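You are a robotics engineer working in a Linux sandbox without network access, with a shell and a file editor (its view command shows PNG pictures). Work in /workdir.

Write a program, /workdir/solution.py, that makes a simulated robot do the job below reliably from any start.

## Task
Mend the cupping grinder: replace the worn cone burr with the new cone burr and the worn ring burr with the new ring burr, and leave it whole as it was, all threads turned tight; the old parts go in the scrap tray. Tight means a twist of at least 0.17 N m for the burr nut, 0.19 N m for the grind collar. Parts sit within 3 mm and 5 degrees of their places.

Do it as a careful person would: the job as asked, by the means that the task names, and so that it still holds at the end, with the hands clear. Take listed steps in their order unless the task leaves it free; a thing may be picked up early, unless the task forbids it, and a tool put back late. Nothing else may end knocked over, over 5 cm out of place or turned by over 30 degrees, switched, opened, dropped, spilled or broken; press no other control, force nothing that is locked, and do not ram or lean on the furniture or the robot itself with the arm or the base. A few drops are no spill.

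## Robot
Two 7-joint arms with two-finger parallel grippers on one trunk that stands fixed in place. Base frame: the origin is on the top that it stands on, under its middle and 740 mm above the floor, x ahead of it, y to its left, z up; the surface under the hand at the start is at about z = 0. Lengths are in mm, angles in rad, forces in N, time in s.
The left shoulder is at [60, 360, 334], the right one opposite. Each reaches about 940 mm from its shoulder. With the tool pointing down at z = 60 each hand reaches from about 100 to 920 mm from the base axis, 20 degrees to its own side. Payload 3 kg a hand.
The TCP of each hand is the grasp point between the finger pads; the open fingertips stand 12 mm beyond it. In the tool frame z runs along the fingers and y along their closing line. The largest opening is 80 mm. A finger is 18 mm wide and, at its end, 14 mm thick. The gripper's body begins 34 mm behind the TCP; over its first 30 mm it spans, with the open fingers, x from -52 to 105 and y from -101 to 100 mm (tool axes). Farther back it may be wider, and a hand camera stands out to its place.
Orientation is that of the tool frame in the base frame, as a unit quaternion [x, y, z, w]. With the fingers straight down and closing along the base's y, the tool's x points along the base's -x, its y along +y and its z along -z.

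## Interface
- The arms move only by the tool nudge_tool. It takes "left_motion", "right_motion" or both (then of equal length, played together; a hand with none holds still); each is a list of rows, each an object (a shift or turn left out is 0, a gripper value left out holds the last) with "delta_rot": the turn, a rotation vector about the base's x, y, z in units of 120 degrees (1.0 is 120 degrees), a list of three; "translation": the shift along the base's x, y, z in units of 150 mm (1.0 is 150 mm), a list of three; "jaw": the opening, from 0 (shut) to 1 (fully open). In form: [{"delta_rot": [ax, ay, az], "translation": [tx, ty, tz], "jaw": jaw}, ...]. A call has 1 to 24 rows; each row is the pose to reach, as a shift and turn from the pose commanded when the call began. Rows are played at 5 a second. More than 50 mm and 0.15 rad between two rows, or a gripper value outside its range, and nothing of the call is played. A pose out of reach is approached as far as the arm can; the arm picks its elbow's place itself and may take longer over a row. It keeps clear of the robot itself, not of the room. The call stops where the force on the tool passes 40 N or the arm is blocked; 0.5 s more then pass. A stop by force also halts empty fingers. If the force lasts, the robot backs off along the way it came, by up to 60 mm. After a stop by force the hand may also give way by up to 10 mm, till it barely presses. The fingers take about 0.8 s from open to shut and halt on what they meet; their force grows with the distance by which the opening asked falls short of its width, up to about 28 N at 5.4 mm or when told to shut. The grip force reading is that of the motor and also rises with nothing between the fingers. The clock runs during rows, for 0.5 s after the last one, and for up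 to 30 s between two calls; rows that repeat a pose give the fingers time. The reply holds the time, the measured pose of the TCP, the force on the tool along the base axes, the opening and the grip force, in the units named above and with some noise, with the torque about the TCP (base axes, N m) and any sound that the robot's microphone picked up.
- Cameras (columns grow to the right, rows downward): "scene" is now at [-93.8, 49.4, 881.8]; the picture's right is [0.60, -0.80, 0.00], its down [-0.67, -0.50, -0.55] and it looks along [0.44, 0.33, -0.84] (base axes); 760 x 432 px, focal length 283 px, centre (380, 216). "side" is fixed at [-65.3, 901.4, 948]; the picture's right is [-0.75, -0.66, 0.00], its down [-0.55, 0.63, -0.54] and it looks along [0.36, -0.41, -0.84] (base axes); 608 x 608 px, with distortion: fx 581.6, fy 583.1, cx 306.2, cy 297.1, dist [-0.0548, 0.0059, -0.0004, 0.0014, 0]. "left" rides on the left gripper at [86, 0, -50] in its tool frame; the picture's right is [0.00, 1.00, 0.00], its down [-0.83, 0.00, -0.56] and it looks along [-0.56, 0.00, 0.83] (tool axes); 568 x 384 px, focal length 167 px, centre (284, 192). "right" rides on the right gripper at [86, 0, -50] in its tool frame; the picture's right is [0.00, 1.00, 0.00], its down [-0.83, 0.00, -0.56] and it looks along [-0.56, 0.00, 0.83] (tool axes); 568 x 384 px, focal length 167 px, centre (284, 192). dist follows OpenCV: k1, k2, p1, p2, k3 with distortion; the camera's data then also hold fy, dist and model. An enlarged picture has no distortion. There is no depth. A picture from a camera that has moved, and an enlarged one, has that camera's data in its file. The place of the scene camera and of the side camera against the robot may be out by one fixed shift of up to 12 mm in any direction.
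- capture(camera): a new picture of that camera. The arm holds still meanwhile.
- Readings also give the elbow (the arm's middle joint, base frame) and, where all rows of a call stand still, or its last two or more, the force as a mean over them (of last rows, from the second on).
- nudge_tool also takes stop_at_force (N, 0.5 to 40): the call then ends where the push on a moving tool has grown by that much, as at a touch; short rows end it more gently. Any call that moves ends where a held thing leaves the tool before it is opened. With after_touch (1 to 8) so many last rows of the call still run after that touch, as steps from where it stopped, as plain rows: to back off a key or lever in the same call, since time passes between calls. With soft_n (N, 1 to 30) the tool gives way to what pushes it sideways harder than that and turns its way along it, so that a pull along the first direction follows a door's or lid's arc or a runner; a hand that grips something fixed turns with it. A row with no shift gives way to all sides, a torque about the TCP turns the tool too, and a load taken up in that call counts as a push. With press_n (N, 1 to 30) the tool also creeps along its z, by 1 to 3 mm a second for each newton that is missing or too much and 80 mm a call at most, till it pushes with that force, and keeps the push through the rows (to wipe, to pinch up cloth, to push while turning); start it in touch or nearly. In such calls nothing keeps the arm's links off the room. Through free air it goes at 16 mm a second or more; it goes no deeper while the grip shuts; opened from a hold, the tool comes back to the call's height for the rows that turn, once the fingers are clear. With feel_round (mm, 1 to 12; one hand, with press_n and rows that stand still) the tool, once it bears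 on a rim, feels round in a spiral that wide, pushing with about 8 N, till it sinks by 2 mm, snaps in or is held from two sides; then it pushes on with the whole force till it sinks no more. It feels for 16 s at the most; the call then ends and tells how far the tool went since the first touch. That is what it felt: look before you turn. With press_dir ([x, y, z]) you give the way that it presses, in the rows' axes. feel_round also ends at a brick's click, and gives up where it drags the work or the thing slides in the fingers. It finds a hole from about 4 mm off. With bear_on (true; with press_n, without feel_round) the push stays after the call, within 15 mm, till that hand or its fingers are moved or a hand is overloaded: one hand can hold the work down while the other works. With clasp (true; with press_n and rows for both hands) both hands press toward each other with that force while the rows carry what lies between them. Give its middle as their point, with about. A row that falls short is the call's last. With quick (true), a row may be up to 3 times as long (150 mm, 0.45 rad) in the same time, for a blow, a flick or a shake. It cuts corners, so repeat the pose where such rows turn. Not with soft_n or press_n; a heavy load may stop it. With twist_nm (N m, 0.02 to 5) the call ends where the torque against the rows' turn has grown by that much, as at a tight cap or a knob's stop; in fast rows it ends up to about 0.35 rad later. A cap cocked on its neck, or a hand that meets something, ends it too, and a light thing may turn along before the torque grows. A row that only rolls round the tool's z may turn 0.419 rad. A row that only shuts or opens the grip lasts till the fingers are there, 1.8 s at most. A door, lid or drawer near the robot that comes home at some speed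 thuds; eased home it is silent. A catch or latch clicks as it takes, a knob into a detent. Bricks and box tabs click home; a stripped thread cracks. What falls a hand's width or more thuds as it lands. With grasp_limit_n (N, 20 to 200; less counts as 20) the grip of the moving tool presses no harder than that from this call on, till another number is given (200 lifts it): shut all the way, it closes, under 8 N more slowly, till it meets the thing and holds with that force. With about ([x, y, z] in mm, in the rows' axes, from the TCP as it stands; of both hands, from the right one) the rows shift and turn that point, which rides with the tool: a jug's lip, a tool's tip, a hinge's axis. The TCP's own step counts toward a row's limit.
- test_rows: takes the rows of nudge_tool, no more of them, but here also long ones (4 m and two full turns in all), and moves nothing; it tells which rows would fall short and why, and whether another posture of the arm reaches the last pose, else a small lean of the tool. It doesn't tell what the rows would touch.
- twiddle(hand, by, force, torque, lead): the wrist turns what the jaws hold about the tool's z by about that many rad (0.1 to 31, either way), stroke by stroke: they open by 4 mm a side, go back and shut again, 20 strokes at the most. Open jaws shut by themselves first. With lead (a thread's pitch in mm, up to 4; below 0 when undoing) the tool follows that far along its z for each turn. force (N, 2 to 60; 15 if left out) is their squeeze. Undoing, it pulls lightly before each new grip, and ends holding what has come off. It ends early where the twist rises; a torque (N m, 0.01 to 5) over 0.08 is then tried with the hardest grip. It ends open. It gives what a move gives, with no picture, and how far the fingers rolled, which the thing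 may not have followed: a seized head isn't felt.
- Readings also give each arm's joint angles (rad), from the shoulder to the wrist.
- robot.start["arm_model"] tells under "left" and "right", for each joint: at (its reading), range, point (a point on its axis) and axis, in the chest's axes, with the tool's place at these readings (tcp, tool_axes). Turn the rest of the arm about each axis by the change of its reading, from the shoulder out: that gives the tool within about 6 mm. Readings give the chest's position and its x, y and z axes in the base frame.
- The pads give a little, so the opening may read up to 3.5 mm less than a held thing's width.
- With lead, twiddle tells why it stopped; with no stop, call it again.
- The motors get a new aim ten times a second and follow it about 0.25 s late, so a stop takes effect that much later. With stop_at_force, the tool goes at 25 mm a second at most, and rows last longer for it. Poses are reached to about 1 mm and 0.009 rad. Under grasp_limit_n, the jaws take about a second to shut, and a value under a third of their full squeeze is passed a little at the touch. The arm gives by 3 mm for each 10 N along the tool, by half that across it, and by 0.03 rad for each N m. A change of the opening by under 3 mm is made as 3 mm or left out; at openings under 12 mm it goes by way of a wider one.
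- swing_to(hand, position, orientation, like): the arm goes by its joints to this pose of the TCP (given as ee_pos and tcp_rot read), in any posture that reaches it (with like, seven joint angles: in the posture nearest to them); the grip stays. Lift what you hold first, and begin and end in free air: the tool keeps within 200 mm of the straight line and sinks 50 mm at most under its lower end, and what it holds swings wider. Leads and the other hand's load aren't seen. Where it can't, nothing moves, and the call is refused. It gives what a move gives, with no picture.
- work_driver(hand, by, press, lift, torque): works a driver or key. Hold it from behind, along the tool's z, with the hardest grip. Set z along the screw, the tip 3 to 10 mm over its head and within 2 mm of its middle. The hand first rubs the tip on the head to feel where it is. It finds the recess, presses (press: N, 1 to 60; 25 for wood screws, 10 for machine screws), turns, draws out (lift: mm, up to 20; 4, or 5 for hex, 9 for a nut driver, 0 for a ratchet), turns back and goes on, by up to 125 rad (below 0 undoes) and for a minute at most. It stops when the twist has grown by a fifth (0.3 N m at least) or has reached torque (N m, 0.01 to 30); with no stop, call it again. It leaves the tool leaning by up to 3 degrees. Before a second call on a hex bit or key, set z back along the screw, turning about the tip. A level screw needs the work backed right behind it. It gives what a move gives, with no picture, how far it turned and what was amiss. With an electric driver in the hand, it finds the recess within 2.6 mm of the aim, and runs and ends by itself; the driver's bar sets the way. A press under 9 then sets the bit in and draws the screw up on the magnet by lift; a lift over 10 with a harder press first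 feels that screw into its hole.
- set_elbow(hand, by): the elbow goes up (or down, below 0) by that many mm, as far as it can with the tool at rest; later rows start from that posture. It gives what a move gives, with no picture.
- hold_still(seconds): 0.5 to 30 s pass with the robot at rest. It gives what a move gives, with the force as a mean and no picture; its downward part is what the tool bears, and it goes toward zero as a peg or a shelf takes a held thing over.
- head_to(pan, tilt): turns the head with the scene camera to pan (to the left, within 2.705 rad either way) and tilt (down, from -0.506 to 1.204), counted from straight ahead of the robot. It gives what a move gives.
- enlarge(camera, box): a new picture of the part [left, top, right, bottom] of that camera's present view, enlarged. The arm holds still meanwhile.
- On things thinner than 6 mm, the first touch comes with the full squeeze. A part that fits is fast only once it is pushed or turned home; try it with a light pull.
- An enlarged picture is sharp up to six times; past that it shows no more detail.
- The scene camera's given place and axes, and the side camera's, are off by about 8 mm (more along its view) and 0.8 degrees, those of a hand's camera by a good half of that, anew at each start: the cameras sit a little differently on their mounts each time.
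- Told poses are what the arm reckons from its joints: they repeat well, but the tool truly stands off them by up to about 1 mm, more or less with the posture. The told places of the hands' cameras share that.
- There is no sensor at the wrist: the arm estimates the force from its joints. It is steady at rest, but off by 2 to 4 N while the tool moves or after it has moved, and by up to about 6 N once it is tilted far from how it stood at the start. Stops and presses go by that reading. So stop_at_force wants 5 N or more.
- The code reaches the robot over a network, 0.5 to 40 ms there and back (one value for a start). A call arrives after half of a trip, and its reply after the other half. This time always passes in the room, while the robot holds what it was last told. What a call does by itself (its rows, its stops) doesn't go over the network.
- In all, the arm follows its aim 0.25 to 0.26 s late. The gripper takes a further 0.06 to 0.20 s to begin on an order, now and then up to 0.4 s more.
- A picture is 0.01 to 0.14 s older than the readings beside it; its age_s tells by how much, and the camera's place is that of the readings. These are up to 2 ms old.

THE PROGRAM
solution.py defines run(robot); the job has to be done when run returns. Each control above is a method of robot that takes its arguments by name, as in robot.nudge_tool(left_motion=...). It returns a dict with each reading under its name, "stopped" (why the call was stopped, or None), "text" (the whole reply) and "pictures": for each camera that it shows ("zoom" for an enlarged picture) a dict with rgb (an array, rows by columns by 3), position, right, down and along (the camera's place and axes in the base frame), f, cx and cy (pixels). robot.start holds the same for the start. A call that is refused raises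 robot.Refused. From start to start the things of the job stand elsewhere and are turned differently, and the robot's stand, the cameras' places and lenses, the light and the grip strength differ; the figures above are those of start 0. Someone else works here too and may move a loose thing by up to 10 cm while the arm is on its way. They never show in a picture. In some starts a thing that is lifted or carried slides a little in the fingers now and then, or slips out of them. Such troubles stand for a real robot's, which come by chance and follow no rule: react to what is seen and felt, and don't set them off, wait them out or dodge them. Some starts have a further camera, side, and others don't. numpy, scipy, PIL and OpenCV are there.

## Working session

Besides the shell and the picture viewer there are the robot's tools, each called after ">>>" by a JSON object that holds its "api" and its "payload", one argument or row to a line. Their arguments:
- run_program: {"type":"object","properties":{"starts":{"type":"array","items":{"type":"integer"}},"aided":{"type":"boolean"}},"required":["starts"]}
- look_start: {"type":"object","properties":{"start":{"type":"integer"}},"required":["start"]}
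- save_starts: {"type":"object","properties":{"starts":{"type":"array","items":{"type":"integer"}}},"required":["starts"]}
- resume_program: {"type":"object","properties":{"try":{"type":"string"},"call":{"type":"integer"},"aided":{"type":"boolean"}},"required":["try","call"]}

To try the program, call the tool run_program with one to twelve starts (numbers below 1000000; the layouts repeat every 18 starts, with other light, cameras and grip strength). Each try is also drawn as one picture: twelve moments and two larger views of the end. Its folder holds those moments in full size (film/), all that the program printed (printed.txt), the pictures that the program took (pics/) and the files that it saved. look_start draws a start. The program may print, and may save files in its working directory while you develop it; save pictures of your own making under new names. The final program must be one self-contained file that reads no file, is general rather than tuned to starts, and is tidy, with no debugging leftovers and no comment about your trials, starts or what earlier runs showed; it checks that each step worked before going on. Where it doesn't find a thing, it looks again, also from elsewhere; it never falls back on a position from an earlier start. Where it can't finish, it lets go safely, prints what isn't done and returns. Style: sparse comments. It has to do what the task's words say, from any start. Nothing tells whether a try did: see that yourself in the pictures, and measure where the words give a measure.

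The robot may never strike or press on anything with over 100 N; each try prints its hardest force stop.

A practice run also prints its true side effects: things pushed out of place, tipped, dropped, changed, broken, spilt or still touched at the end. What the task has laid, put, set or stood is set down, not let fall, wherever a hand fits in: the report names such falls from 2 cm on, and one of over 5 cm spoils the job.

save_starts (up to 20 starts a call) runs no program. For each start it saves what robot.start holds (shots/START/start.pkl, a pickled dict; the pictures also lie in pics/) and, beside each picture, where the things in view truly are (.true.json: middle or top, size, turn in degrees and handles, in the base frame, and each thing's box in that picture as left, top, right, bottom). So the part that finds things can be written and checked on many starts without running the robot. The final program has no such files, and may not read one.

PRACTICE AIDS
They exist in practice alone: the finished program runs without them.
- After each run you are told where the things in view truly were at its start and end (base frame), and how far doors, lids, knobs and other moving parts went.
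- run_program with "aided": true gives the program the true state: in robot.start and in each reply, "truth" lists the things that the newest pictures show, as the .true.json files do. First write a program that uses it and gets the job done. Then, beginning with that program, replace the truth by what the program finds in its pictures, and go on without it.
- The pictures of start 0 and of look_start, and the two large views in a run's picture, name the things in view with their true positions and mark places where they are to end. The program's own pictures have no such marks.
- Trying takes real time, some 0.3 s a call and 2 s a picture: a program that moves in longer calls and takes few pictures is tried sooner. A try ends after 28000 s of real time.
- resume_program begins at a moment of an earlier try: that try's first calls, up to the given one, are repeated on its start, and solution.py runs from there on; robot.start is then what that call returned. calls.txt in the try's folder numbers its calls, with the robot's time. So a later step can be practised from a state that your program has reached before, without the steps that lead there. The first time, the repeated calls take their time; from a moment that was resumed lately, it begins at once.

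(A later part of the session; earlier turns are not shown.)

```bash
cd /workdir; cat src/c_vision.py src/d_kin.py
```

```text
# ---------------------------------------------------------------- vision

class View:
    """A picture with its camera; hand is (position, frame, opening) if fingers show in it."""

    def __init__(self, picture, mount=None, hand=None, ground=None):
        self.image = cv2.GaussianBlur(picture["rgb"].astype(np.float32), (0, 0), 1.0)
        self.f, self.centre = picture["f"], np.array([picture["cx"], picture["cy"]]) - 0.5
        self.size = np.array(self.image.shape[1::-1])
        axes = np.column_stack([picture[key] for key in ("right", "down", "along")])
        self.told = np.array(picture["position"], float), Rotation.from_matrix(axes).as_matrix()
        self.hand = hand
        self.ground = np.median(self.image, (0, 1)) if ground is None else ground
        self.remount(np.zeros(6) if mount is None else mount)

    def remount(self, mount):
        position, axes = self.told
        self.eye = position + axes @ mount[:3]
        self.axes = axes @ Rotation.from_rotvec(mount[3:]).as_matrix()

    def moved(self, rot, shift):
        view = copy.copy(self)
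        view.eye, view.axes = rot @ self.eye + shift, rot @ self.axes
        view.told = rot @ self.told[0] + shift, rot @ self.told[1]
        return view

    def project(self, points):
        local = (points - self.eye) @ self.axes
        return local[..., :2] / np.maximum(local[..., 2:], 1.0) * self.f + self.centre

    def scale(self, point):
        return self.f / max((point - self.eye) @ self.axes[:, 2], 1.0)

    def shows(self, points, border=2):
        pixel = self.project(points)
        return ((pixel > border) & (pixel < self.size - 1 - border)).all(-1)

    def colours(self, pixel):
        grid = np.clip(pixel, -9, 9999).astype(np.float32).reshape(len(pixel), -1, 2)
        found = cv2.remap(self.image, grid, None, cv2.INTER_LINEAR, borderValue=(np.nan,) * 3)
        return found.reshape(pixel.shape[:-1] + (3,))

    def from_above(self, middle, half, step):
        """The picture laid onto the level plane through middle, and the point of each pixel."""
        points = grid(middle, half, step)
        return self.colours(self.project(points)), points

    def behind_fingers(self, points):
        if self.hand is None:
            return np.zeros(len(points), bool)
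        position, rot, opening = self.hand
        start, eye = (points - position) @ rot, (self.eye - position) @ rot
        ray = start[:, None] + np.linspace(0, 0.6, 40)[:, None] * (eye - start)[:, None]
        x, y, z = abs(ray[..., 0]), abs(ray[..., 1]) - opening / 2, ray[..., 2]
        pad = (x < 10) & (z < 13) & (z > -7) & (y > -0.6) & (y < 16)
        stem = (x < 12) & (z <= -7) & (y > 4) & (y < 27)
        return (pad | stem | ((x < 22) & (z < -33))).any(1)

    def edges(self, points, tangents, reach):
        """The edge next to each point, within reach pixels: its pixel, normal and whether it is clear."""
        pixel = self.project(points)
        along = unit(self.project(points + 0.05 * tangents) - pixel)
        normal = along[:, ::-1] * [1, -1]
        steps = np.arange(-np.ceil(reach) - 2, np.ceil(reach) + 2.1, 0.5)
        line = pixel[:, None] + steps[:, None] * normal[:, None]
        strip = sum(self.colours(line + k * along[:, None]) for k in (-2, 0, 2)) / 3
        slope = np.nan_to_num(norm(strip[:, 2:] - strip[:, :-2]))
        left, mid, right = slope[:, :-2], slope[:, 1:-1], slope[:, 2:]
        offset = steps[2:-2] + 0.25 * (right - left) / np.maximum(2 * mid - left - right, 1e-6)
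        floor = np.clip(2.5 * np.percentile(slope, 25), 1.2, 3.0)
        merit = ((mid >= left) & (mid > right) & (mid > floor)) * np.sqrt(mid) * np.exp(-(steps[2:-2] / reach) ** 2)
        best = np.arange(len(points)), merit.argmax(1)
        clear = merit[best] > 0
        return pixel + (offset[best] * clear)[:, None] * normal, normal, clear


def visible(view, part, pose, points, tangents):
    """Those of the part's own points that the camera sees, in the base frame."""
    frame = pose.frame
    eye = (view.eye - pose.foot) @ frame
    steps = np.geomspace(0.8, 2 * part.radius + part.height, 70)
    free = ~part.contains(points[:, None] + steps[:, None] * unit(eye - points)[:, None]).any(1)
    points, tangents = points[free] @ frame.T + pose.foot, tangents[free] @ frame.T
    keep = ~view.behind_fingers(points)
    return points[keep], tangents[keep]


def outline(view, part, pose):
    """Points and tangents along the part's rims and flanks."""
    points, tangents = [], []
    for radius, height in part.rims:
        round_ = np.linspace(0, TURN, int(28 + 2 * radius), endpoint=False)
        points.append(radius * heading(round_) + height * UP)
        tangents.append(heading(round_ + np.pi / 2))
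    eye = (view.eye - pose.foot) @ pose.frame
    for (r0, z0), (r1, z1) in zip(part.profile, part.profile[1:]):
        cosine = (r0 + (r1 - r0) * (eye[2] - z0) / max(z1 - z0, 1e-6)) / max(norm(eye[:2]), 1e-6)
        if z1 - z0 > 5 and abs(cosine) < 0.95:
            share = np.linspace(0.1, 0.9, int(4 + (z1 - z0) / 2))[:, None]
            for out in heading(np.arctan2(eye[1], eye[0]) + np.array([1, -1]) * np.arccos(cosine)):
                low, high = r0 * out + z0 * UP, r1 * out + z1 * UP
                points.append(low + share * (high - low))
                tangents.append(np.tile(unit(high - low), (len(share), 1)))
    return visible(view, part, pose, np.concatenate(points), np.concatenate(tangents))


def support(view, part, pose):
    """The share of the part's outline that lies on an edge; where its lines run together they count once."""
    points, tangents = outline(view, part, pose)
    if len(points) < 8:
        return 0.0
    scale, pixel = view.scale(points[0]), view.project(points)
    slack = max(1.0, 0.3 * scale)
    edge, _, clear = view.edges(points, tangents, slack)
    crowd = KDTree(pixel).query_ball_point(pixel, 0.12 * part.size * scale, return_length=True)
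    return float(np.average(clear * np.exp(-(norm(edge - pixel) / slack) ** 2), weights=1 / crowd))


def fit(view, part, pose, doubt, frame=np.eye(3)):
    """Draw the outline onto the edges, within the doubt in shift and turn along frame. Gives pose and support."""
    doubt, gone = np.maximum(doubt, 1e-4), np.zeros(6)
    for reach in (1.6, 1.0, 0.6, 0.4):
        points, tangents = outline(view, part, pose)
        if len(points) < 20:
            return pose, 0.0
        middle = pose.foot + part.face * pose.axis
        reach = max(reach * view.scale(middle), 1.5)
        target, normal, clear = view.edges(points, tangents, reach)
        pixel = view.project(points)
        miss = dot(target - pixel, normal)
        moves = [*frame.T, *(np.cross(axis, points - middle) for axis in frame.T)]
        slope = np.column_stack([dot(view.project(points + 1e-3 * move) - pixel, normal) * 1e3 for move in moves])
        step = np.zeros(6)
        for spread in (1.0, 0.5, 0.25):
            weight = clear / (1 + ((miss - slope @ step) / (spread * reach)) ** 2) / 10
            step = np.linalg.solve(slope.T * weight @ slope + np.diag(doubt ** -2), slope.T * weight @ miss - gone / doubt ** 2)
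        gone += step
        rot = Rotation.from_rotvec(frame @ step[3:]).as_matrix()
        pose = pose.moved(rot, middle + frame @ step[:3] - rot @ middle)
    return pose, support(view, part, pose)


def edge_field(view, middle, half, step):
    """The edges in the level plane through middle, as complex numbers of twice their direction."""
    picture = np.sqrt(view.from_above(middle, half, step)[0] + 8)
    slope = cv2.Sobel(picture, cv2.CV_32F, 0, 1) + 1j * cv2.Sobel(picture, cv2.CV_32F, 1, 0)
    edge = np.nan_to_num((slope ** 2).sum(-1))
    edge /= abs(edge) + 12 * np.median(abs(edge[edge != 0]) if edge.any() else 1) ** 0.5 * 0.2
    return [cv2.GaussianBlur(np.float32(side), (0, 0), 0.8) for side in (edge.real, edge.imag)]


def likely(view, part, poses, half):
    """Each pose with the level shift within half that lays its outline best on edges, and how well."""
    middle = np.mean([pose.foot + part.face * pose.axis for pose in poses], 0)
    step = float(np.clip(1 / view.scale(middle), 0.6, 1.5))
    shapes = []
    for pose in poses:
        points, tangents = outline(view, part, pose)
        rays = np.stack([points, points + 0.1 * tangents]) - view.eye
        flat = view.eye + rays * (middle[2] - view.eye[2]) / rays[..., 2:]
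        near = norm(flat[0] - points) < 3 * part.radius + part.height
        shapes.append((np.round((flat[0, near] - middle)[:, :2] / step).astype(int),
                       -(unit(flat[1] - flat[0])[near] @ [1, 1j, 0]) ** 2))
    shift = int(half / step)
    border = max(abs(cells).max(initial=0) for cells, _ in shapes)
    real, imag = edge_field(view, middle, (shift + border + 0.5) * step, step)
    found = []
    for pose, (cells, normals) in zip(poses, shapes):
        merit = np.zeros((2 * shift + 1,) * 2, np.float32)
        for (x, y), normal in zip(cells + border, normals.tolist()):
            window = np.s_[x:x + len(merit), y:y + len(merit)]
            merit += real[window] * normal.real + imag[window] * normal.imag
        best = np.array(np.unravel_index(merit.argmax(), merit.shape))
        found.append((pose.shifted(at_height((best - shift) * step, 0)), merit.max() / (len(cells) + 20)))
    return found


def has_tint(view, part, pose):
    """Whether the part's colour shows where it would be."""
    round_ = heading(np.arange(24) * TURN / 24)
    points = np.concatenate([radius * round_ + height * UP for radius, height in (part.section + np.roll(part.section, 1, 0)) / 2])
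    colours = view.colours(view.project(visible(view, part, pose, points, points)[0]))
    colours = (colours[~np.isnan(colours[:, 0])] + 6) / (view.ground + 6)
    if len(colours) <= 8:
        return False
    tint = np.median(np.column_stack([colours.mean(1), colours[:, :2] / colours[:, 1:]]), 0)
    least, most = TINTS[part.colour]
    return ((tint > least) & (tint < most)).all()


def polish(view, part, pose, doubt, frame):
    """The best of the fits from pose and from a little beside it, and its support."""
    shifts = np.concatenate([np.zeros((1, 3)), 2 * frame.T, -2 * frame.T])
    return max((fit(view, part, pose.shifted(shift), doubt, frame) for shift in shifts), key=itemgetter(1))


def match(view, part, poses, half, doubt, frame):
    """The pose that fits the picture best, starting from poses shifted by up to half, and its support."""
    by_tilt = {}
    for pose, _ in sorted(likely(view, part, poses, half), key=itemgetter(1), reverse=True):
        by_tilt.setdefault(round(pose.tilt, 1), []).append(pose)
    starts = [pose for alike in by_tilt.values() for pose in islice(filter(partial(has_tint, view, part), alike[:200]), 6)]
    pose, merit = max((fit(view, part, pose, doubt, frame) for pose in starts), key=itemgetter(1), default=(None, 0))
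    return polish(view, part, pose, doubt, frame) if merit > 0.2 else (None, 0)


def find_part(view, part, poses, half, need):
    """The part's pose, if it shows with the support needed within half of one of the poses."""
    pose, merit = match(view, part, poses, half, (3, 3, 2, 0.03, 0.03, 0.1), np.eye(3)) if poses else (None, 0)
    return pose if merit > need else None


def find_held(view, part, pose):
    """The pose of a part that may have slid or swung between the fingers, or None."""
    position, rot, _ = view.hand
    doubt = (2, 0.5, 2, 0.01, 0.06, 0)
    poses = [pose.moved(turn, position - turn @ position + slide * rot[:, 2])
             for turn in spin(rot[:, 1], [0, 0.15, -0.15, 0.3, -0.3, 0.5, -0.5]) for slide in (0, 4, 8, -4)]
    moved, merit = match(view, part, poses, 5, doubt, rot)
    pose, merit = max(polish(view, part, pose, doubt, rot), (moved, merit - 0.08), key=itemgetter(1))
    return pose if merit > 0.35 else None


def redness(picture):
    red, green, blue = np.moveaxis(np.nan_to_num(picture) + 10, -1, 0)
    return red ** 2 / (green * blue) * np.minimum(blue / green, 1) ** 2


def find_lugs(view, pose, guess):
    """The ring burr's pose with the line of its lugs; the guessed line wins a near tie."""
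    out = heading(np.arange(720) * TURN / 720) @ pose.frame.T
    frames = np.stack([out, np.cross(pose.axis, out), 0 * out + pose.axis], 1)
    points = pose.foot + np.einsum("ekj,ajx->aekx", np.linspace(*LUG_EDGES.swapaxes(0, 1), 7, axis=1)[:, 1:-1], frames)
    pixel = view.project(points)
    normal = unit(pixel[:, :, -1:] - pixel[:, :, :1])[..., ::-1] * [1, -1]
    levels = np.array([np.sqrt(view.colours(pixel + k * normal) + 8).mean(2) for k in range(-2, 3)])
    contrast = norm(np.nan_to_num(levels[2:] - levels[:-2])).max(0)
    shown = (out @ unit(view.eye - pose.foot) > -0.15) & ~view.behind_fingers(points[:, 0, 2])
    merit = np.exp(np.log(contrast + 0.02).mean(1)) * shown * np.where(abs(out @ guess) > 0.99, 1.2, 1)
    return Pose(pose.foot, pose.axis, out[gaussian_filter1d(merit.reshape(2, -1).max(0), 2, mode="wrap").argmax()])


def find_tray(view, near, half):
    """The pose of the red tray, with its long side as lug, or None."""
    step = 1.5
    picture, points = view.from_above(at_height(near, TRAY_RIM), half, step)
    red = redness(picture)
    mask = cv2.morphologyEx(np.uint8(red > 2.2 * np.percentile(red, 25)), cv2.MORPH_CLOSE, np.ones((5, 5)))
    for contour in cv2.findContours(mask, cv2.RETR_EXTERNAL, cv2.CHAIN_APPROX_NONE)[0]:
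        middle, sides, angle = cv2.minAreaRect(np.float32(points[contour[:, 0, 1], contour[:, 0, 0], :2]))
        excess = np.sort(sides)[::-1] - TRAY_SIZE
        if excess.min() > -6 and excess.max() < 24 and cv2.contourArea(contour) * step ** 2 > 0.7 * TRAY_SIZE.prod():
            tray = Pose(at_height(middle, 0), UP, heading(np.radians(angle + 90 * (sides[1] > sides[0]))))
            # The outer walls that face the camera widen the patch on that side.
            away = (tray.foot - view.eye) @ tray.frame[:, :2]
            return tray.shifted(tray.frame[:, :2] @ (np.clip(away / TRAY_SIZE, -1, 1) * excess / 2))
    return None


def find_leaflet(view, axis):
    """The middle of the leaflet's foot edge and the way it leans back, or None."""
    share = np.linspace(0.03, 0.97, 24)
    rim = np.concatenate([np.column_stack(pair) for side in (0, 1)
                          for pair in ((share, 0 * share + side), (0 * share + side, share))])
    inward = (rim == 0) * 1.0 - (rim == 1)
    rim = (rim - [0.5, 0]) * [LEAFLET_WIDTH, LEAFLET_HEIGHT]
    best = np.array([axis[0] + 125, axis[1], 0.0])
    for span, gap in (((90, 180, 0.42), 16), ((18, 30, 0.08), 7), ((6, 8, 0.025), 3)):
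        ticks = np.linspace(-1, 1, 15)
        tried = best + span * np.stack(np.meshgrid(ticks, ticks, ticks), -1).reshape(-1, 3)
        sheet = np.stack([heading(tried[:, 2] + np.pi / 2),
                          heading(tried[:, 2]) * np.sin(LEAFLET_LEAN) + UP * np.cos(LEAFLET_LEAN)], 1)
        inside, outside = (view.colours(view.project((rim + way * inward) @ sheet + (tried * [1, 1, 0])[:, None])).sum(-1)
                           for way in (gap, -gap))
        merit = np.clip(np.nan_to_num(np.log((inside + 30) / (outside + 30))), -0.1, 0.25).mean(1)
        best = tried[merit.argmax()]
    return (at_height(best, 0), heading(best[2])) if merit.max() > 0.08 else None


def is_rough(view, cells, radius):
    """For each point of the table, whether the view shows an edge or a pattern within radius."""
    around = cells[:, None] + np.linspace(0.3, 1, 24)[:, None] * radius * heading(np.arange(24) * 2.4)
    level = np.log(view.colours(view.project(around)) + 10)
    return ~(np.ptp(level, axis=1).max(-1) < 0.16)


def solve_mount(sightings, height):
    """How the hand camera truly sits, from (view, place) of one point at a known height. Gives mount, point and misses."""
    def misses(x):
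        return np.array([(axes @ (x[:3] + Rotation.from_rotvec(x[3:6]).apply(local)) + eye) - at_height(x[6:], height)
                         for (eye, axes), local in seen])

    seen = [(view.told, (place - view.eye) @ view.axes) for view, place in sightings]
    doubt = np.array([4, 4, 6, 0.007, 0.007, 0.007])
    x = least_squares(lambda x: np.append(x[:6] / doubt, misses(x) / 0.4), [0] * 6 + [*sightings[0][1][:2]], x_scale="jac").x
    return x[:6], at_height(x[6:], height), misses(x)
# ---------------------------------------------------------------- arm model

def two_turns(w1, w2, u, v, sign):
    """Angles a, b with spin(w1, a) spin(w2, b) u = v for square axes; NaN where there are none."""
    a, b = dot(v, w1), dot(u, w2)
    rest = dot(u, u) - a * a - b * b
    mid = np.outer(a, w1) + np.outer(b, w2) + np.outer(sign * np.sqrt(np.where(rest < 0, np.nan, rest)), np.cross(w1, w2))
    return angle_about(w1, mid, v), angle_about(w2, u, mid)


# Balls (x, y, z, radius) that cover the hand and its drive, in the tool frame.
HAND = np.array([(0, y, z, 24) for y in (-80, -48, -16, 16, 48, 80) for z in (-55, -90)]
                + [(-34, 0, -56, 21), (-34, 0, -85, 21), (93, 0, -66, 23), (55, 0, -90, 15), (0, 68, -130, 25), (0, -68, -130, 25),
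                   (0, 0, -135, 45), (0, 0, -190, 45), (0, 0, -245, 46)], float)
NEAR, LINKS, BODY = 7, 15, 15 + len(HAND)   # counts of balls up to the elbow, the wrist and the fingers


class Chain:
    def __init__(self, model, chest):
        self.rest = np.array(model["at"], float)
        self.low, self.high = np.array(model["range"], float).T
        self.points = np.array(model["point"], float) + chest
        self.axes = unit(np.array(model["axis"], float))
        self.tcp = np.array(model["tcp"], float) + chest
        self.tool = Rotation.from_matrix(np.transpose(model["tool_axes"])).as_matrix()
        self.shoulder = self.points[0]
        self.mirror = np.sign(self.axes[0, 2])      # the two arms are mirror images

    def forward(self, q):
        """Joint points, joint axes, TCP and tool frame for an array of postures."""
        q = np.atleast_2d(q)
        rot, shift = np.tile(np.eye(3), (len(q), 1, 1)), np.zeros((len(q), 3))
        points, axes = [], []
        for point, axis, angle in zip(self.points, self.axes, (q - self.rest).T):
            points.append(rot @ point + shift)
            axes.append(rot @ axis)
            rot = rot @ spin(axis, angle)
            shift = points[-1] - rot @ point
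        return np.array(points), np.array(axes), rot @ self.tcp + shift, rot @ self.tool

    def inverse(self, position, rot, samples=120):
        """Postures that reach the pose, sampled along the last joint."""
        axes, points = self.axes, self.points
        whole = rot @ self.tool.T
        d7 = np.linspace(self.low[6], self.high[6], samples) - self.rest[6]
        upto6 = whole @ spin(axes[6], -d7)
        reach = position + whole @ (points[6] - self.tcp) + upto6 @ (points[5] - points[6]) - points[0]
        lower, upper = points[5] - points[3], points[0] - points[3]
        cosine = (lower @ lower + upper @ upper - dot(reach, reach)) / (2 * norm(lower) * norm(upper))
        bend = angle_about(axes[3], lower, upper)
        d4 = bend - np.sign(bend) * np.arccos(np.clip(cosine, -1, 1))
        elbow = spin(axes[3], d4)
        found = []
        for wrist_side in (1, -1):
            d5, d6 = two_turns(axes[4], axes[5], -np.einsum("ni,nij->nj", reach, upto6), upper @ elbow - lower, wrist_side)
            good = np.isfinite(d5) & (abs(cosine) < 1)
            d5, d6 = np.nan_to_num([d5, d6])
            upto3 = upto6 @ (elbow @ spin(axes[4], d5) @ spin(axes[5], d6)).transpose(0, 2, 1)
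            for shoulder_side in (1, -1):
                d1, d2 = np.nan_to_num(two_turns(axes[0], axes[1], axes[2], upto3 @ axes[2], shoulder_side))
                third = (spin(axes[0], d1) @ spin(axes[1], d2)).transpose(0, 2, 1) @ upto3
                d3 = angle_about(axes[2], axes[3], third @ axes[3])
                found.append(np.column_stack([d1, d2, d3, d4, d5, d6, d7])[good] + self.rest)
        middle = (self.low + self.high) / 2
        q = wrap(np.concatenate(found) - middle) + middle
        return q[self.margin(q) > 0.025]

    def margin(self, q):
        return np.minimum(q - self.low, self.high - q).min(-1)

    def nearest(self, position, rot, like):
        q = self.inverse(position, rot, 240)
        return q[(norm(q - like) + 4 * np.maximum(0.15 - self.margin(q), 0)).argmin()] if len(q) else None

    def strain(self, q):
        """How awkward postures are: joints near their ends, the upper arm twisted, the elbow out to the side or low."""
        points = self.forward(q)[0] - self.shoulder
        aside = abs(dot(points[3], unit(np.cross(points[4], UP))))
        return (6 * np.maximum(0.4 - self.margin(q), 0) + (q[:, 2] / 1.4) ** 2
                + (aside / 250) ** 2 + np.maximum(150 - points[3][:, 2], 0) / 100)

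    def balls(self, q, extra=np.zeros((0, 4))):
        """Centres (postures x balls x 3) and radii of balls that cover the arm."""
        points, axes, tcp, rot = self.forward(q)
        shoulder, elbow, wrist = points[0], points[3], points[4]
        fore = axes[4] * dot(elbow - wrist, axes[4])[:, None]
        links = ([(shoulder + side * 72 * axes[1], 58) for side in (1, -1)]
                 + [(shoulder + share * (points[2] - shoulder), 60) for share in (0.3, 0.55, 0.8)]
                 + [(elbow + side * 55 * axes[3], 60) for side in (1, -1)]
                 + [(wrist + share * fore, 58) for share in (0.85, 0.65, 0.5)]
                 + [(wrist + share * fore + 78 * self.mirror * axes[5], 50) for share in (0.4, 0.2, 0.0)]
                 + [(wrist, 52), ((wrist + points[6]) / 2 - 45 * rot[..., 2], 48)])
        tool = np.concatenate([HAND, extra])
        centres = np.concatenate([np.stack([c for c, _ in links], 1), tcp[:, None] + tool[:, :3] @ rot.transpose(0, 2, 1)], 1)
        return centres, np.concatenate([[r for _, r in links], tool[:, 3]])


def solid(middle, half=(0, 0, 0), rot=np.eye(3), disc=0.0, ball=0.0):
    """An obstacle: a box, widened by a disc in its own plane and then by a ball."""
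    return np.concatenate([middle, half, np.ravel(rot), [disc, ball]])


def column(place, radius, top, bottom=0.0):
    return solid(at_height(place, (top + bottom) / 2), (0, 0, (top - bottom) / 2), disc=radius)


def distances(points, solids):
    """From each point to the nearest solid."""
    least = np.full(points.shape[:-1], np.inf)
    for each in solids:
        out = np.maximum(abs((points - each[:3]) @ each[6:15].reshape(3, 3)) - each[3:6], 0)
        flat = np.maximum(np.hypot(out[..., 0], out[..., 1]) - each[15], 0)
        least = np.minimum(least, np.hypot(flat, out[..., 2]) - each[16])
    return least
```

```bash
cd /workdir; cat dev/fake.py dev/fk.sh dev/build.sh dev/smoke.py; cat dev/aid.py
```

```text
"""Kinematic stand-in for the robot: checks logic and planner only."""
import sys,json,glob,pickle,time,traceback
import core
from core import *
np.set_printoptions(precision=1,suppress=True,linewidth=170)
class Fake:
    class Refused(Exception): pass
    def __init__(s,n):
        s.start=pickle.load(open(f'/workdir/shots/{n}/start.pkl','rb')); s.r=dict(s.start); s.t=0; s.calls=0; s.swings=0
        L=[((356,400),(181,697),(368,564),(320,207)),((306,50),(297,242),(221,179),(237,-217)),((306,50),(221,166),(195,332),(295,-187)),((306,50),(124,158),(264,195),(292,-187)),((356,100),(454,126),(311,246),(342,-199)),((356,100),(280,305),(167,455),(392,-239)),((356,0),(250,151),(405,105),(219,-202)),((356,100),(353,357),(371,287),(219,-216)),((306,50),(303,245),(204,256),(191,-250)),((356,0),(235,125),(402,294),(284,-196)),((356,0),(365,124),(230,135),(330,-184)),((356,200),(313,520),(97,481),(414,-77)),((356,0),(414,215),(186,196),(284,-248)),((256,50),(304,398),(72,114),(137,-220)),((356,50),(319,269),(256,200),(356,-227)),((356,100),(238,259),(215,436),(288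,-199)),((306,350),(49,661),(374,550),(249,144)),((306,150),(96,157),(251,315),(247,-153))][n%18]
        G,c,r,t=[at_height(x,0) for x in L]; s.G=G
        T={}
        for f in glob.glob(f'/workdir/shots/{n}/pics/*.true.json'):
            for x in json.load(open(f))['things']: T[x['name']]=x
        lf=T.get('grinder leaflet') or {0:dict(centre=G+[258,35,0],yaw=-98),2:dict(centre=G+[185,-97,0],yaw=-94),4:dict(centre=G+[261,37,0],yaw=-97),12:dict(centre=G+[207,-80,0],yaw=-96)}[n%18]; b=heading(np.radians(lf['yaw']+90))
        s.leaf=(at_height(lf['centre'],0)-96.5*b,b); s.tray=Pose(t,UP,heading(np.radians(T['scrap tray']['yaw'])))
        s.P={p:Pose(G+p.seat*UP,lug=heading(np.pi/2)) for p in TAKE_OFF}; s.P[NEW_CONE]=Pose(c); s.P[NEW_RING]=Pose(r,lug=heading(n*0.7))
        s.ch={h:Chain(s.start['arm_model'][h],np.array(s.start['chest position'])) for h in('left','right')}
        s.q={h:np.array(s.start[h+'_joint angles']) for h in s.ch}; s.held={h:None for h in s.ch}; s.fast={NUT:1,COLLAR:1}
    def pose(s,h): _,_,p,R=s.ch[h].forward(s.q[h]); return p[0],R[0]
    def reply(s,stopped=None):
        s.calls+=1
        for h in s.ch:
            p,R=s.pose(h); s.r.update({h+'_ee_pos':p,h+'_tcp_rot':Rotation.from_matrix(R).as_quat(),h+'_joint angles':s.q[h]})
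            if s.held[h]: s.P[s.held[h][0]]=s.held[h][1].moved(R,p)
        s.r['stopped']=stopped; s.r['text']=''; s.r['time']=s.t; return dict(s.r)
    def drop(s,h):
        if s.held[h]:
            part=s.held[h][0]; P=s.P[part]; u=part.under(P); r=min(part.rests,key=lambda r:abs(r-P.tilt)); way=unit(at_height(P.axis,0))
            s.P[part]=part.set_on(Pose(P.foot,UP*np.cos(r)+way*np.sin(r),unit(at_height(P.lug,0))),u)
        s.held[h]=None
    def swing_to(s,hand,position,orientation,like):
        s.t+=abs(s.q[hand]-like).max()/0.7+0.8; s.swings+=1; s.q[hand]=np.array(like); return s.reply()
    def capture(s,camera): return {'pictures':s.start['pictures']}
    def head_to(s,pan,tilt): return s.reply()
    def enlarge(s,camera,box):
        s.calls+=1; p=dict(s.start['pictures'][camera]); k=p['rgb'].shape[0]/(box[3]-box[1])
        if camera!='scene':
            c=[a for a in s.room.arms if a.name==camera][0].camera; p.update(position=c.eye,right=c.axes[:,0],down=c.axes[:,1],along=c.axes[:,2])
        p.update(f=p['f']*k,cx=(p['cx']-box[0])*k,cy=(p['cy']-box[1])*k,rgb=p['rgb']*0+100); return {'pictures':{'zoom':p}}
    def nudge_tool(s,left_motion=None,right_motion=None,stop_at_force=None,twist_nm=None,**kw):
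        h='left' if left_motion else 'right'; rows=left_motion or right_motion; p0,R0=s.pose(h); s.t+=0.5; s.r[h+'_torque']=[0,0,0]
        assert len(rows)<=24; last=np.zeros(3); lastr=np.zeros(3)
        for row in rows:
            s.t+=0.2; d=np.array(row['translation'])*150; rv=np.array(row['delta_rot'])*TURN/3; assert norm(d-last)<=50 and norm(rv-lastr)<0.419
            p=p0+d; R=Rotation.from_rotvec(rv).as_matrix()@R0; stop=None
            if 'jaw' in row:
                s.t+=0.3; s.r[h+'_opening']=row['jaw']*80; s.drop(h)
                if row['jaw']==0:
                    for part,P in sorted(s.P.items(),key=lambda x:x[0].width):
                        l=P.moved(R.T,-R.T@p)
                        c,w,wall=part.hold(P,R)
                        if norm(c-wall*R[:,1]-p)<12 and abs((c-wall*R[:,1]-p)@R[:,1])<3 and not (part.lugs and NUT in s.P and False): s.held[h]=(part,l); s.r[h+'_opening']=w
            if s.held[h]:
                part,l=s.held[h]; P=l.moved(R,p); on=norm((P.foot-s.G)[:2])<5; entry=part.seat+(7 if part.pitch else 0); floor=entry if on else 4 if norm(P.foot-s.tray.foot)<60 else 0
                if part.pitch and on and s.P[part].foot[2]<entry+0.01 and (abs(rv[2])>1e-6 or s.P[part].foot[2]<entry-0.01):
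                    z=s.P[part].foot[2]+(rv-lastr)[2]*part.pitch/TURN
                    if z<part.seat-0.05: z=part.seat; stop=twist_nm and 'twist'; s.r[h+'_torque']=[0,0,0.5]
                    p[2]+=z-P.foot[2]
                elif part.under(P)[2]<floor: p[2]+=floor-part.under(P)[2]; stop=stop_at_force and 'force'
            q=s.q[h].copy(); w=s.ch[h].forward(q)[1][6,0]; q[6]+=(rv-lastr)@w
            for _ in range(4):
                pts,ax,t,Rt=s.ch[h].forward(q); J=np.vstack([np.cross(ax[:,0],t-pts[:,0]).T/200,ax[:,0].T])
                q=np.clip(q+np.linalg.pinv(J)@np.r_[(p-t[0])/200,turn_of(R@Rt[0].T)],s.ch[h].low,s.ch[h].high)
            s.q[h]=q; last,lastr=d,rv; s.reply(); s.calls-=1
            if stop: break
        return s.reply(stop)
def stubs(m,F):
    def fp(view,part,poses,half,need):
        P=F.P[part]; P=m.Pose(P.foot.copy(),P.axis.copy(),P.lug.copy())
        if view.shows(part.middle(P),5) and any(abs(part.middle(P)-part.middle(p))[:2].max()<half and abs(P.foot[2]-p.foot[2])<30 and abs(P.tilt-p.tilt)<0.3 for p in poses): return P
    m.find_part=fp; m.find_lugs=lambda v,p,g:p; m.support=lambda *a:1
    m.find_held=lambda v,part,p:p; m.find_leaflet=lambda v,a:F.leaf
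    m.find_tray=lambda v,near,half:m.Pose(F.tray.foot,UP,F.tray.lug) if v.shows(F.tray.foot+62*heading(np.arange(6))).all() else None
    m.is_rough=lambda v,c,r:(c[:,1]<F.G[1]-440) if r<10 else np.array([min(norm(x-at_height(P.foot,0)) for P in F.P.values())<50 for x in c])
    m.Job.tighten_nut=m.Job.tighten_collar=lambda self,arm,foot:(arm.roll(-3,1.25),True)[1]
    m.solve_mount=lambda s,h:(np.zeros(6),s[0][1],np.zeros((len(s),3)))
def go(n,verbose,tip=None):
    F=Fake(n); stubs(core,F)
    J=Job(F); F.room=J.room; t0=time.process_time(); log=[]
    def wrapm(name):
        f=getattr(J,name)
        def g(*a,**k):
            r=f(*a,**k); arm=J.room.active
            if name=='survey': log.append(f'survey t={F.t:.0f} '+''.join(a.name[0] for a in J.room.arms if a.axis is not None))
            if name=='take': log.append(f'{a[0].name.split()[1]}:{r.name[0]}'+('L%.1f'%angle_between(r.held.axis,-UP))*int(angle_between(r.held.axis,-UP)>.1)+'F'*int(abs(r.joints[4])>1.6))
            if name=='set_down': log.append(str(a[1][:2].astype(int)))
            if name=='recover': log.append('RECOVER')
            if name=='lay_aside' and tip and (rest:=tip.pop(part_[0],None)):
                P=F.P[part_[0]]; F.P[part_[0]]=part_[0].resting(part_[0].under(P)+[20,30,0],[part_[0].rests[rest]])[0 if rest==2 else n]
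            if name=='take': part_[:]=[a[0]]
            if verbose: print(name,[getattr(x,'name',x) for x in a],f't={F.t:.0f}',arm.joints)
            return r
        setattr(J,name,g)
    part_=[None]
    for m in ('survey','take','set_down','insert','screw_on','recover','lay_aside'): wrapm(m)
    try: J.work(); res='OK'
    except Exception as e:
        res=repr(e)
        if verbose or not isinstance(e,Trouble): traceback.print_exc()
    print(n,res,f't={F.t:.0f} calls={F.calls} swings={F.swings} cpu={time.process_time()-t0:.0f}',' '.join(log),flush=True)
if __name__=='__main__':
    import os
    for n in sys.argv[1:]: go(int(n),len(sys.argv)==2,{COLLAR:2,NUT:1,HOPPER:1+int(n)%2} if os.environ.get('TIP') else None)
#!/bin/bash
cd /workdir/dev; export OMP_NUM_THREADS=1; python3 fake.py 0 1 2 3 4 5 6 7 8 > /tmp/a.txt 2>&1 & python3 fake.py 9 10 11 12 13 14 15 16 17 > /tmp/b.txt 2>&1; wait; cat /tmp/a.txt /tmp/b.txt | tr -s ' '
#!/bin/bash
# build.sh [extra dev files]: src + extras -> solution.py ; src -> dev/core.py
cd /workdir
python3 - "$@" <<'P'
import sys,glob
t='\n\n\n'.join(open(f).read().strip('\n') for f in sorted(glob.glob('src/*.py')))+'\n'
open('dev/core.py','w').write(t)
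open('solution.py','w').write(t+''.join('\n\n'+open('dev/'+f).read() for f in sys.argv[1:]))
P
python3 -m py_compile solution.py
"""Runs solution.py (with its aid) on the fake robot, to catch slips of the pen."""
import sys,os,types; sys.path.insert(0,'/workdir/dev'); import fake; from fake import *
os.makedirs('/tmp/smoke',exist_ok=True); os.chdir('/tmp/smoke')
n=int(sys.argv[1]); F=Fake(n)
src=open('/workdir/solution.py').read(); cut=src.find('import pickle, time, traceback'); cut=len(src) if cut<0 else cut
m=types.ModuleType('sol'); sys.modules['sol']=m; exec(compile(src[:cut],'solution.py','exec'),m.__dict__)
by={p.name:p for p in m.TAKE_OFF+m.PUT_ON}; F.P={by[p.name]:P for p,P in F.P.items()}; stubs(m,F)
def truth(): return [dict(name=p.name,centre=(P.foot+P.axis*p.height/2).round().tolist(),yaw=0,tilt=0) for p,P in F.P.items()]+[dict(name='scrap tray',centre=F.tray.foot.tolist(),tilt=0,yaw=0)]
e0=F.enlarge; F.enlarge=lambda camera,box:{**e0(camera,box),'truth':truth()}
exec(compile('\n'*src[:cut].count('\n')+src[cut:],'solution.py','exec'),m.__dict__)
i0=m.Room.__init__
def init(s,r): i0(s,r); F.room=s
m.Room.__init__=init; m.run(F); print(open('log.txt').read()[-300:])
import pickle, time, traceback, builtins
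np.set_printoptions(precision=2, suppress=True, linewidth=200)
LOG = open('log.txt', 'w', buffering=1)
def print(*a): builtins.print(*a, file=LOG)
D = dict(n=0, truth=[], rec=[], known={}, t0=time.time(), notes=[], fmax=0)
PARTS = {p.name: p for p in TAKE_OFF + PUT_ON}
def f1(v): return '[' + ' '.join('%.1f' % x for x in v) + ']'
def f2(v): return '[' + ' '.join('%.2f' % x for x in v) + ']'
_T = Trouble.__init__
def tinit(self, *a):
    _T(self, *a)
    if type(self) is Trouble: print('  TROUBLE', *a); D['notes'].append(f"#{D['n']} {a[0]}")
Trouble.__init__ = tinit
_call = Room.call
def call(self, control, **a):
    D['n'] += 1; D['room'] = self
    try: r = _call(self, control, **a)
    except Trouble as e:
        D['n'] -= 1
        if control == 'swing_to':
            arm = [x for x in self.arms if x.name == a['hand']][0]
            print(f"  #{D['n']} REFUSED {arm.name[0]} {f1(arm.position)}->{f1(a['position'])} q={f2(arm.joints)}->{f2(a['like'])} {arm.part and arm.part.name}")
        else: print(f"  #{D['n']} REFUSED {e}")
        raise
    if 'pictures' in r and r['pictures']:
        D['truth'] = r.get('truth') or []; D['k'] = D.get('k', 0) + 1
        for t in D['truth']: D['known'][t['name']] = t
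    if control in ('nudge_tool', 'swing_to'):
        h = a.get('hand') or ('left' if 'left_motion' in a else 'right'); arm = [x for x in self.arms if x.name == h][0]
        extra = [l for l in r['text'].split('\n') if l and not l.startswith(('left_', 'right_', 'chest', 'head pan', 'time', 'left joints', 'right joints', 'stopped', 'stops so far'))]
        if control == 'swing_to': what = 'swing e=' + f1(arm.position - a['position']) + ' dq=%.2f' % abs(arm.joints - a['like']).max() + ' q=' + f2(arm.joints)
        else:
            rows = a[h + '_motion']; x = rows[-1]
            what = f"n{len(rows)} d={f1(np.array(x['translation'])*150)} rz={x['delta_rot'][2]*TURN/3:.2f}" + (f" jaw={x['jaw']*80:.0f}" if 'jaw' in x else '') + ''.join(f' {k[:5]}={v}' for k, v in a.items() if 'motion' not in k)
        s = r['stopped'] or ''
        print(f"  #{D['n']} t={r['time']:.0f} {h[0]} {what} p={f1(arm.position)} yaw={yaw_of(arm.rot):.2f} tilt={angle_between(arm.rot[:,2],-UP):.2f} F={f1(arm.read('contact_force'))} Tz={arm.twist:.2f} o={arm.opening} g={arm.read('grip_force'):.0f} m={arm.chain.margin(arm.joints):.2f}",
              ('TOUCH' if 'as was asked' in s else 'STOP ' + s[:120]) if s else '', ' | '.join(extra)[:200])
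        if s and 'as was asked' not in s and 'left the tool' not in s: D['notes'].append(f"#{D['n']} {s[:90]}")
    return r
Room.call = call
_init = View.__init__
def init(self, picture, mount=None, hand=None, ground=None):
    _init(self, picture, mount, hand, ground); self.n, self.k, self.truth, self.mount = D['n'], D.get('k'), D['truth'], mount
    self.cam = D['room'].active.name if hand is not None else 'scene'
View.__init__ = init
def tr(view, name): return next((t for t in view.truth if t['name'] == name), None)
def rec(kind, view, **k): D['rec'].append(dict(kind=kind, n=view.n, pic=view.k, cam=view.cam, hand=view.hand, mount=view.mount, ground=view.ground, truth=view.truth, known=dict(D['known']), **k))
def pd(p): return p and (p.foot.copy(), p.axis.copy(), p.lug.copy())
def say(t): return 'unlisted' if t is None else f"{f1(t['centre'])} yaw={t['yaw']:.0f} tilt={t['tilt']}"
_match = match
def match(*a):
    r = _match(*a); D['s'] = r[1]; return r
_part = find_part
def find_part(view, part, poses, half, need):
    D['s'] = 0; r = _part(view, part, poses, half, need); t = tr(view, part.name)
    rec('part', view, part=part.name, poses=[pd(p) for p in poses] if len(poses) < 140 else None, places=np.unique(np.round([part.under(p) for p in poses], 2), axis=0), half=half, need=need, got=pd(r), s=D['s'])
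    if r or t or len(poses) < 100: print(f"  V{view.n} {part.name} n={len(poses)} half={half} s={D['s']:.2f}/{need} got={f1(part.middle(r)) + ' tilt=%.0f' % np.degrees(r.tilt) if r else None} truth={say(t)} err={f1(part.middle(r) - t['centre']) if r and t else ''}")
    return r
_lugs = find_lugs
def find_lugs(view, pose, guess):
    r = _lugs(view, pose, guess); t = min((t for t in view.truth if 'ring burr' in t['name']), key=lambda t: norm(t['centre'] - pose.foot), default=None); rec('lugs', view, part=t and t['name'], pose=pd(pose))
    print(f"  V{view.n} lugs {np.degrees(np.arctan2(r.lug[1], r.lug[0])) % 180:.0f} truth={t and t['yaw'] % 180}")
    return r
_held = find_held
def find_held(view, part, pose):
    r = _held(view, part, pose); t = tr(view, part.name); rec('held', view, part=part.name, pose=pd(pose), got=pd(r)); R = view.hand[1]; mid = part.middle
    print(f"  V{view.n} held {part.name} s={D['s']:.2f}", r and f"moved={f1((mid(r) - mid(pose)) @ R)} tilt={np.degrees(r.tilt):.1f} (was {np.degrees(pose.tilt):.1f})", t and f"err={f1((mid(r or pose) - t['centre']) @ R)} {say(t)} lug={np.degrees(np.arctan2(pose.lug[1], pose.lug[0])):.0f}")
    return r
_tray = find_tray
def find_tray(view, near, half):
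    r = _tray(view, near, half); t = tr(view, 'scrap tray'); rec('tray', view, near=near, half=half)
    if r or t: print(f"  V{view.n} tray", r and (f1(r.foot), round(np.degrees(np.arctan2(r.lug[1], r.lug[0]))) % 180), t and (t.get('top') or t['centre'], t['yaw'] % 180))
    return r
_leaf = find_leaflet
def find_leaflet(view, axis):
    r = _leaf(view, axis); t = D['known'].get('grinder leaflet'); rec('leaflet', view, axis=axis)
    print(f"  V{view.n} leaflet", r and (f1(r[0] + 96.5 * r[1]), round(np.degrees(np.arctan2(r[1][1], r[1][0]))) - 90), say(t))
    return r
_mount = solve_mount
def solve_mount(sightings, height):
    r = _mount(sightings, height)
    if len(sightings) > 3: print(f"  MOUNT {f2(r[0] * [1, 1, 1, 100, 100, 100])} at={f2(r[1])} miss={f1(norm(r[2]))}")
    return r
def traced(name):
    f = getattr(Job, name)
    def g(self, *a, **k):
        print(f"{name} {[getattr(x, 'name', None) or (f1(x) if isinstance(x, np.ndarray) else '') for x in a]} #{D['n']} real={time.time() - D['t0']:.0f} cpu={time.process_time():.0f}")
        try: return f(self, *a, **k)
        except OutOfReach as e: print('  OUT', name, e); raise
    g.__name__ = name; setattr(Job, name, g)
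for _n in ('calibrate', 'search', 'search_grinder', 'take', 'set_down', 'lay_aside', 'insert', 'screw_on', 'tighten_nut', 'tighten_collar', 'confirm', 'unscrew', 'remove', 'scrap', 'install', 'recover'): traced(_n)
_recover = Job.recover
def recover(self, part): D['notes'].append(f"#{D['n']} recover {part.name}"); return _recover(self, part)
Job.recover = recover
_persist = Job.persist
def persist(self, step, part):
    r = self.room; k = len(D.setdefault('states', []))
    D['states'].append(dict(n=D['n'], left=len(self.steps), start={a: b for a, b in r.robot.start.items()} if not k else None, known=dict(D['known']),
        arms=[(a.mount, a.axis, a.target) for a in r.arms], active=r.active.name, room=(r.axis, r.leaflet, pd(r.tray), r.slots, r.clutter.data), poses={p.name: pd(x) for p, x in r.poses.items()}))
    return _persist(self, step, part)
Job.persist = persist
def restore(robot, run_, n):
    S = pickle.load(open(f'/workdir/runs/{run_}/states.pkl', 'rb')); s = S[[s['n'] for s in S].index(n)]
    class First: start = S[0]['start']
    job = Job(First); r = job.room; r.robot = robot; D['room'] = r; D['n'] = s['n']; D['known'] = s['known']; r.call('hold_still', seconds=0.5)
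    for a, (a.mount, a.axis, a.target) in zip(r.arms, s['arms']):
        if a.mount is not None: a.lens.remount(a.mount)
        if a.name == s['active']: r.active = a
    r.axis, r.leaflet, t, r.slots, c = s['room']; r.tray = Pose(*t); r.clutter = KDTree(c); r.poses = {PARTS[n]: Pose(*x) for n, x in s['poses'].items()}
    job.steps = job.steps[-s['left']:]
    return job
_work = Job.work
def work(self):
    try: _work(self); builtins.print('FINISHED', end=' ')
    except Exception as e:
        print('TRACE', ' > '.join(f'{x.name}:{x.lineno}' for x in traceback.extract_tb(e.__traceback__))); builtins.print('FAILED', repr(e), end=' '); raise
Job.work = work
main = run
def run(robot):
    try: main(robot)
    finally:
        builtins.print(D['n'], 'calls, real', round(time.time() - D['t0']), '; '.join(D['notes'])[:700])
        pickle.dump(D['rec'], open('rec.pkl', 'wb')); pickle.dump(D.get('states'), open('states.pkl', 'wb'))
```

```bash
cd /workdir; dev/build.sh aid.py; cd dev; export OMP_NUM_THREADS=1; (TIP=1 timeout 500 python3 fake.py 3 4 > /tmp/a.txt 2>&1 &  TIP=1 timeout 500 python3 fake.py 6 11 > /tmp/b.txt 2>&1; wait); cat /tmp/a.txt /tmp/b.txt
```

```text
3 OutOfReach('the left arm cannot get there') t=404 calls=309 swings=69 cpu=37 survey t=67 lr lid:r [ 486 -210] hopper:r [ 406 -330] collar:r [146  10] ring:r [ 278 -205] nut:r [326 -70] cone:r [ 301 -159] cone:r RECOVER RECOVER RECOVER RECOVER RECOVER RECOVER
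4 OK t=705 calls=515 swings=114 cpu=44 survey t=65 lr lid:r [156 100] hopper:r [216 -60] collar:r [ 536 -180] ring:l [ 350 -178] nut:l [436 280] cone:l [ 329 -226] cone:l nut:lL1.1 [436 280] nut:l ring:r collar:rL1.9 [316 280] collar:lL0.4 [436 420] collar:l hopper:lL0.6 [396 300] hopper:r lid:r
6 OK t=755 calls=549 swings=123 cpu=45 survey t=65 lr lid:r [356 260] hopper:r [ 416 -300] collar:r [176  60] ring:l [ 211 -181] nut:l [ 356 -160] cone:l [ 229 -229] cone:lF nut:lL1.6 [ 356 -160] nut:lL1.6 [ 356 -160] nut:lL1.1 [ 356 -160] nut:l ring:l collar:rL1.9 [176 100] collar:lL1.1 [ 356 -160] collar:l hopper:lL0.5 [476 380] hopper:l lid:r
11 OK t=887 calls=654 swings=161 cpu=57 survey t=86 lr lid:r [216  20] hopper:r [336  60] collar:r [196 140] ring:r [421 -55] nut:r [ 276 -100] cone:r [ 412 -106] cone:lF nut:rL1.6 [ 516 -160] nut:rL1.6 [ 516 -160] nut:rL1.6 [ 516 -160] nut:rL1.6F [ 276 -100] nut:rL0.8 [ 276 -100] nut:r ring:lL0.3F [416 400] ring:l collar:lL1.9 [536 480] collar:lL1.3 [536 480] collar:l hopper:lL1.7 [416 440] hopper:lL0.4F [416 440] hopper:l lid:r
```

```bash
cd /workdir; cat dev/sub.py; ls runs | tail -5; ls runs/028* | head -30; cat dev/off.py
```

```text
def sub(p,*pairs):
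    p='/workdir/'+p; s=open(p).read()
    for a,b in pairs:
        assert s.count(a)==1,(a,s.count(a)); s=s.replace(a,b)
    open(p,'w').write(s)
def between(p,a,b,new):
    p='/workdir/'+p; s=open(p).read(); assert s.count(a)==1,(a,s.count(a)); i=s.index(a); j=s.index(b,i+1) if b else len(s)
    open(p,'w').write(s[:i]+new+s[j:])
028_start83
028_start84
028_start85
028_start88
028_start89
runs/028_start72:
calls.txt
film
film.png
log.txt
pics
printed.txt
rec.pkl
solution.py
states.pkl

runs/028_start73:
calls.txt
film
film.png
log.txt
pics
printed.txt
rec.pkl
solution.py
states.pkl

runs/028_start74:
calls.txt
film
film.png
log.txt
pics
printed.txt
rec.pkl
from recs import *
def offline(run_,k):
    S=pickle.load(open(f'/workdir/runs/{run_}/states.pkl','rb')); s=S[k]
    class First: start=S[0]['start']
    job=Job(First); r=job.room
    for a,(a.mount,a.axis,a.target) in zip(r.arms,s['arms']):
        if a.mount is not None: a.lens.remount(a.mount)
        if a.name==s['active']: r.active=a
        put(a,a.parked)
    r.axis,r.leaflet,t,r.slots,c=s['room']; r.tray=Pose(*t); r.clutter=KDTree(c); r.poses={PARTS[n]:Pose(*x) for n,x in s['poses'].items()}
    job.steps=job.steps[-s['left']:]; return job
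def put(a,q):
    _,_,p,R=a.chain.forward(q); a.room.readings.update({a.name+'_joint angles':q,a.name+'_ee_pos':p[0],a.name+'_tcp_rot':Rotation.from_matrix(R[0]).as_quat()}); a.target=p[0],R[0]
def topmap(job,marks=()):
    r=job.room; im=np.full((700,1200,3),255,np.uint8); P=lambda p:(int(r.axis[1]+600-p[1]),int(650-p[0]))
    for p in r.clutter.data: cv2.circle(im,P(p),3,(190,190,190),-1)
    g=grid(r.axis,600,6).reshape(-1,3); g=g[distances(g+12*UP,r.furniture())<1]
    for p in g: cv2.circle(im,P(p),3,(60,60,60),-1)
    for p,c,t in marks: cv2.circle(im,P(p),4,c,-1); cv2.putText(im,t,P(p),0,.4,c)
    return cv2.resize(im,None,fx=.7,fy=.7,interpolation=cv2.INTER_AREA)
```

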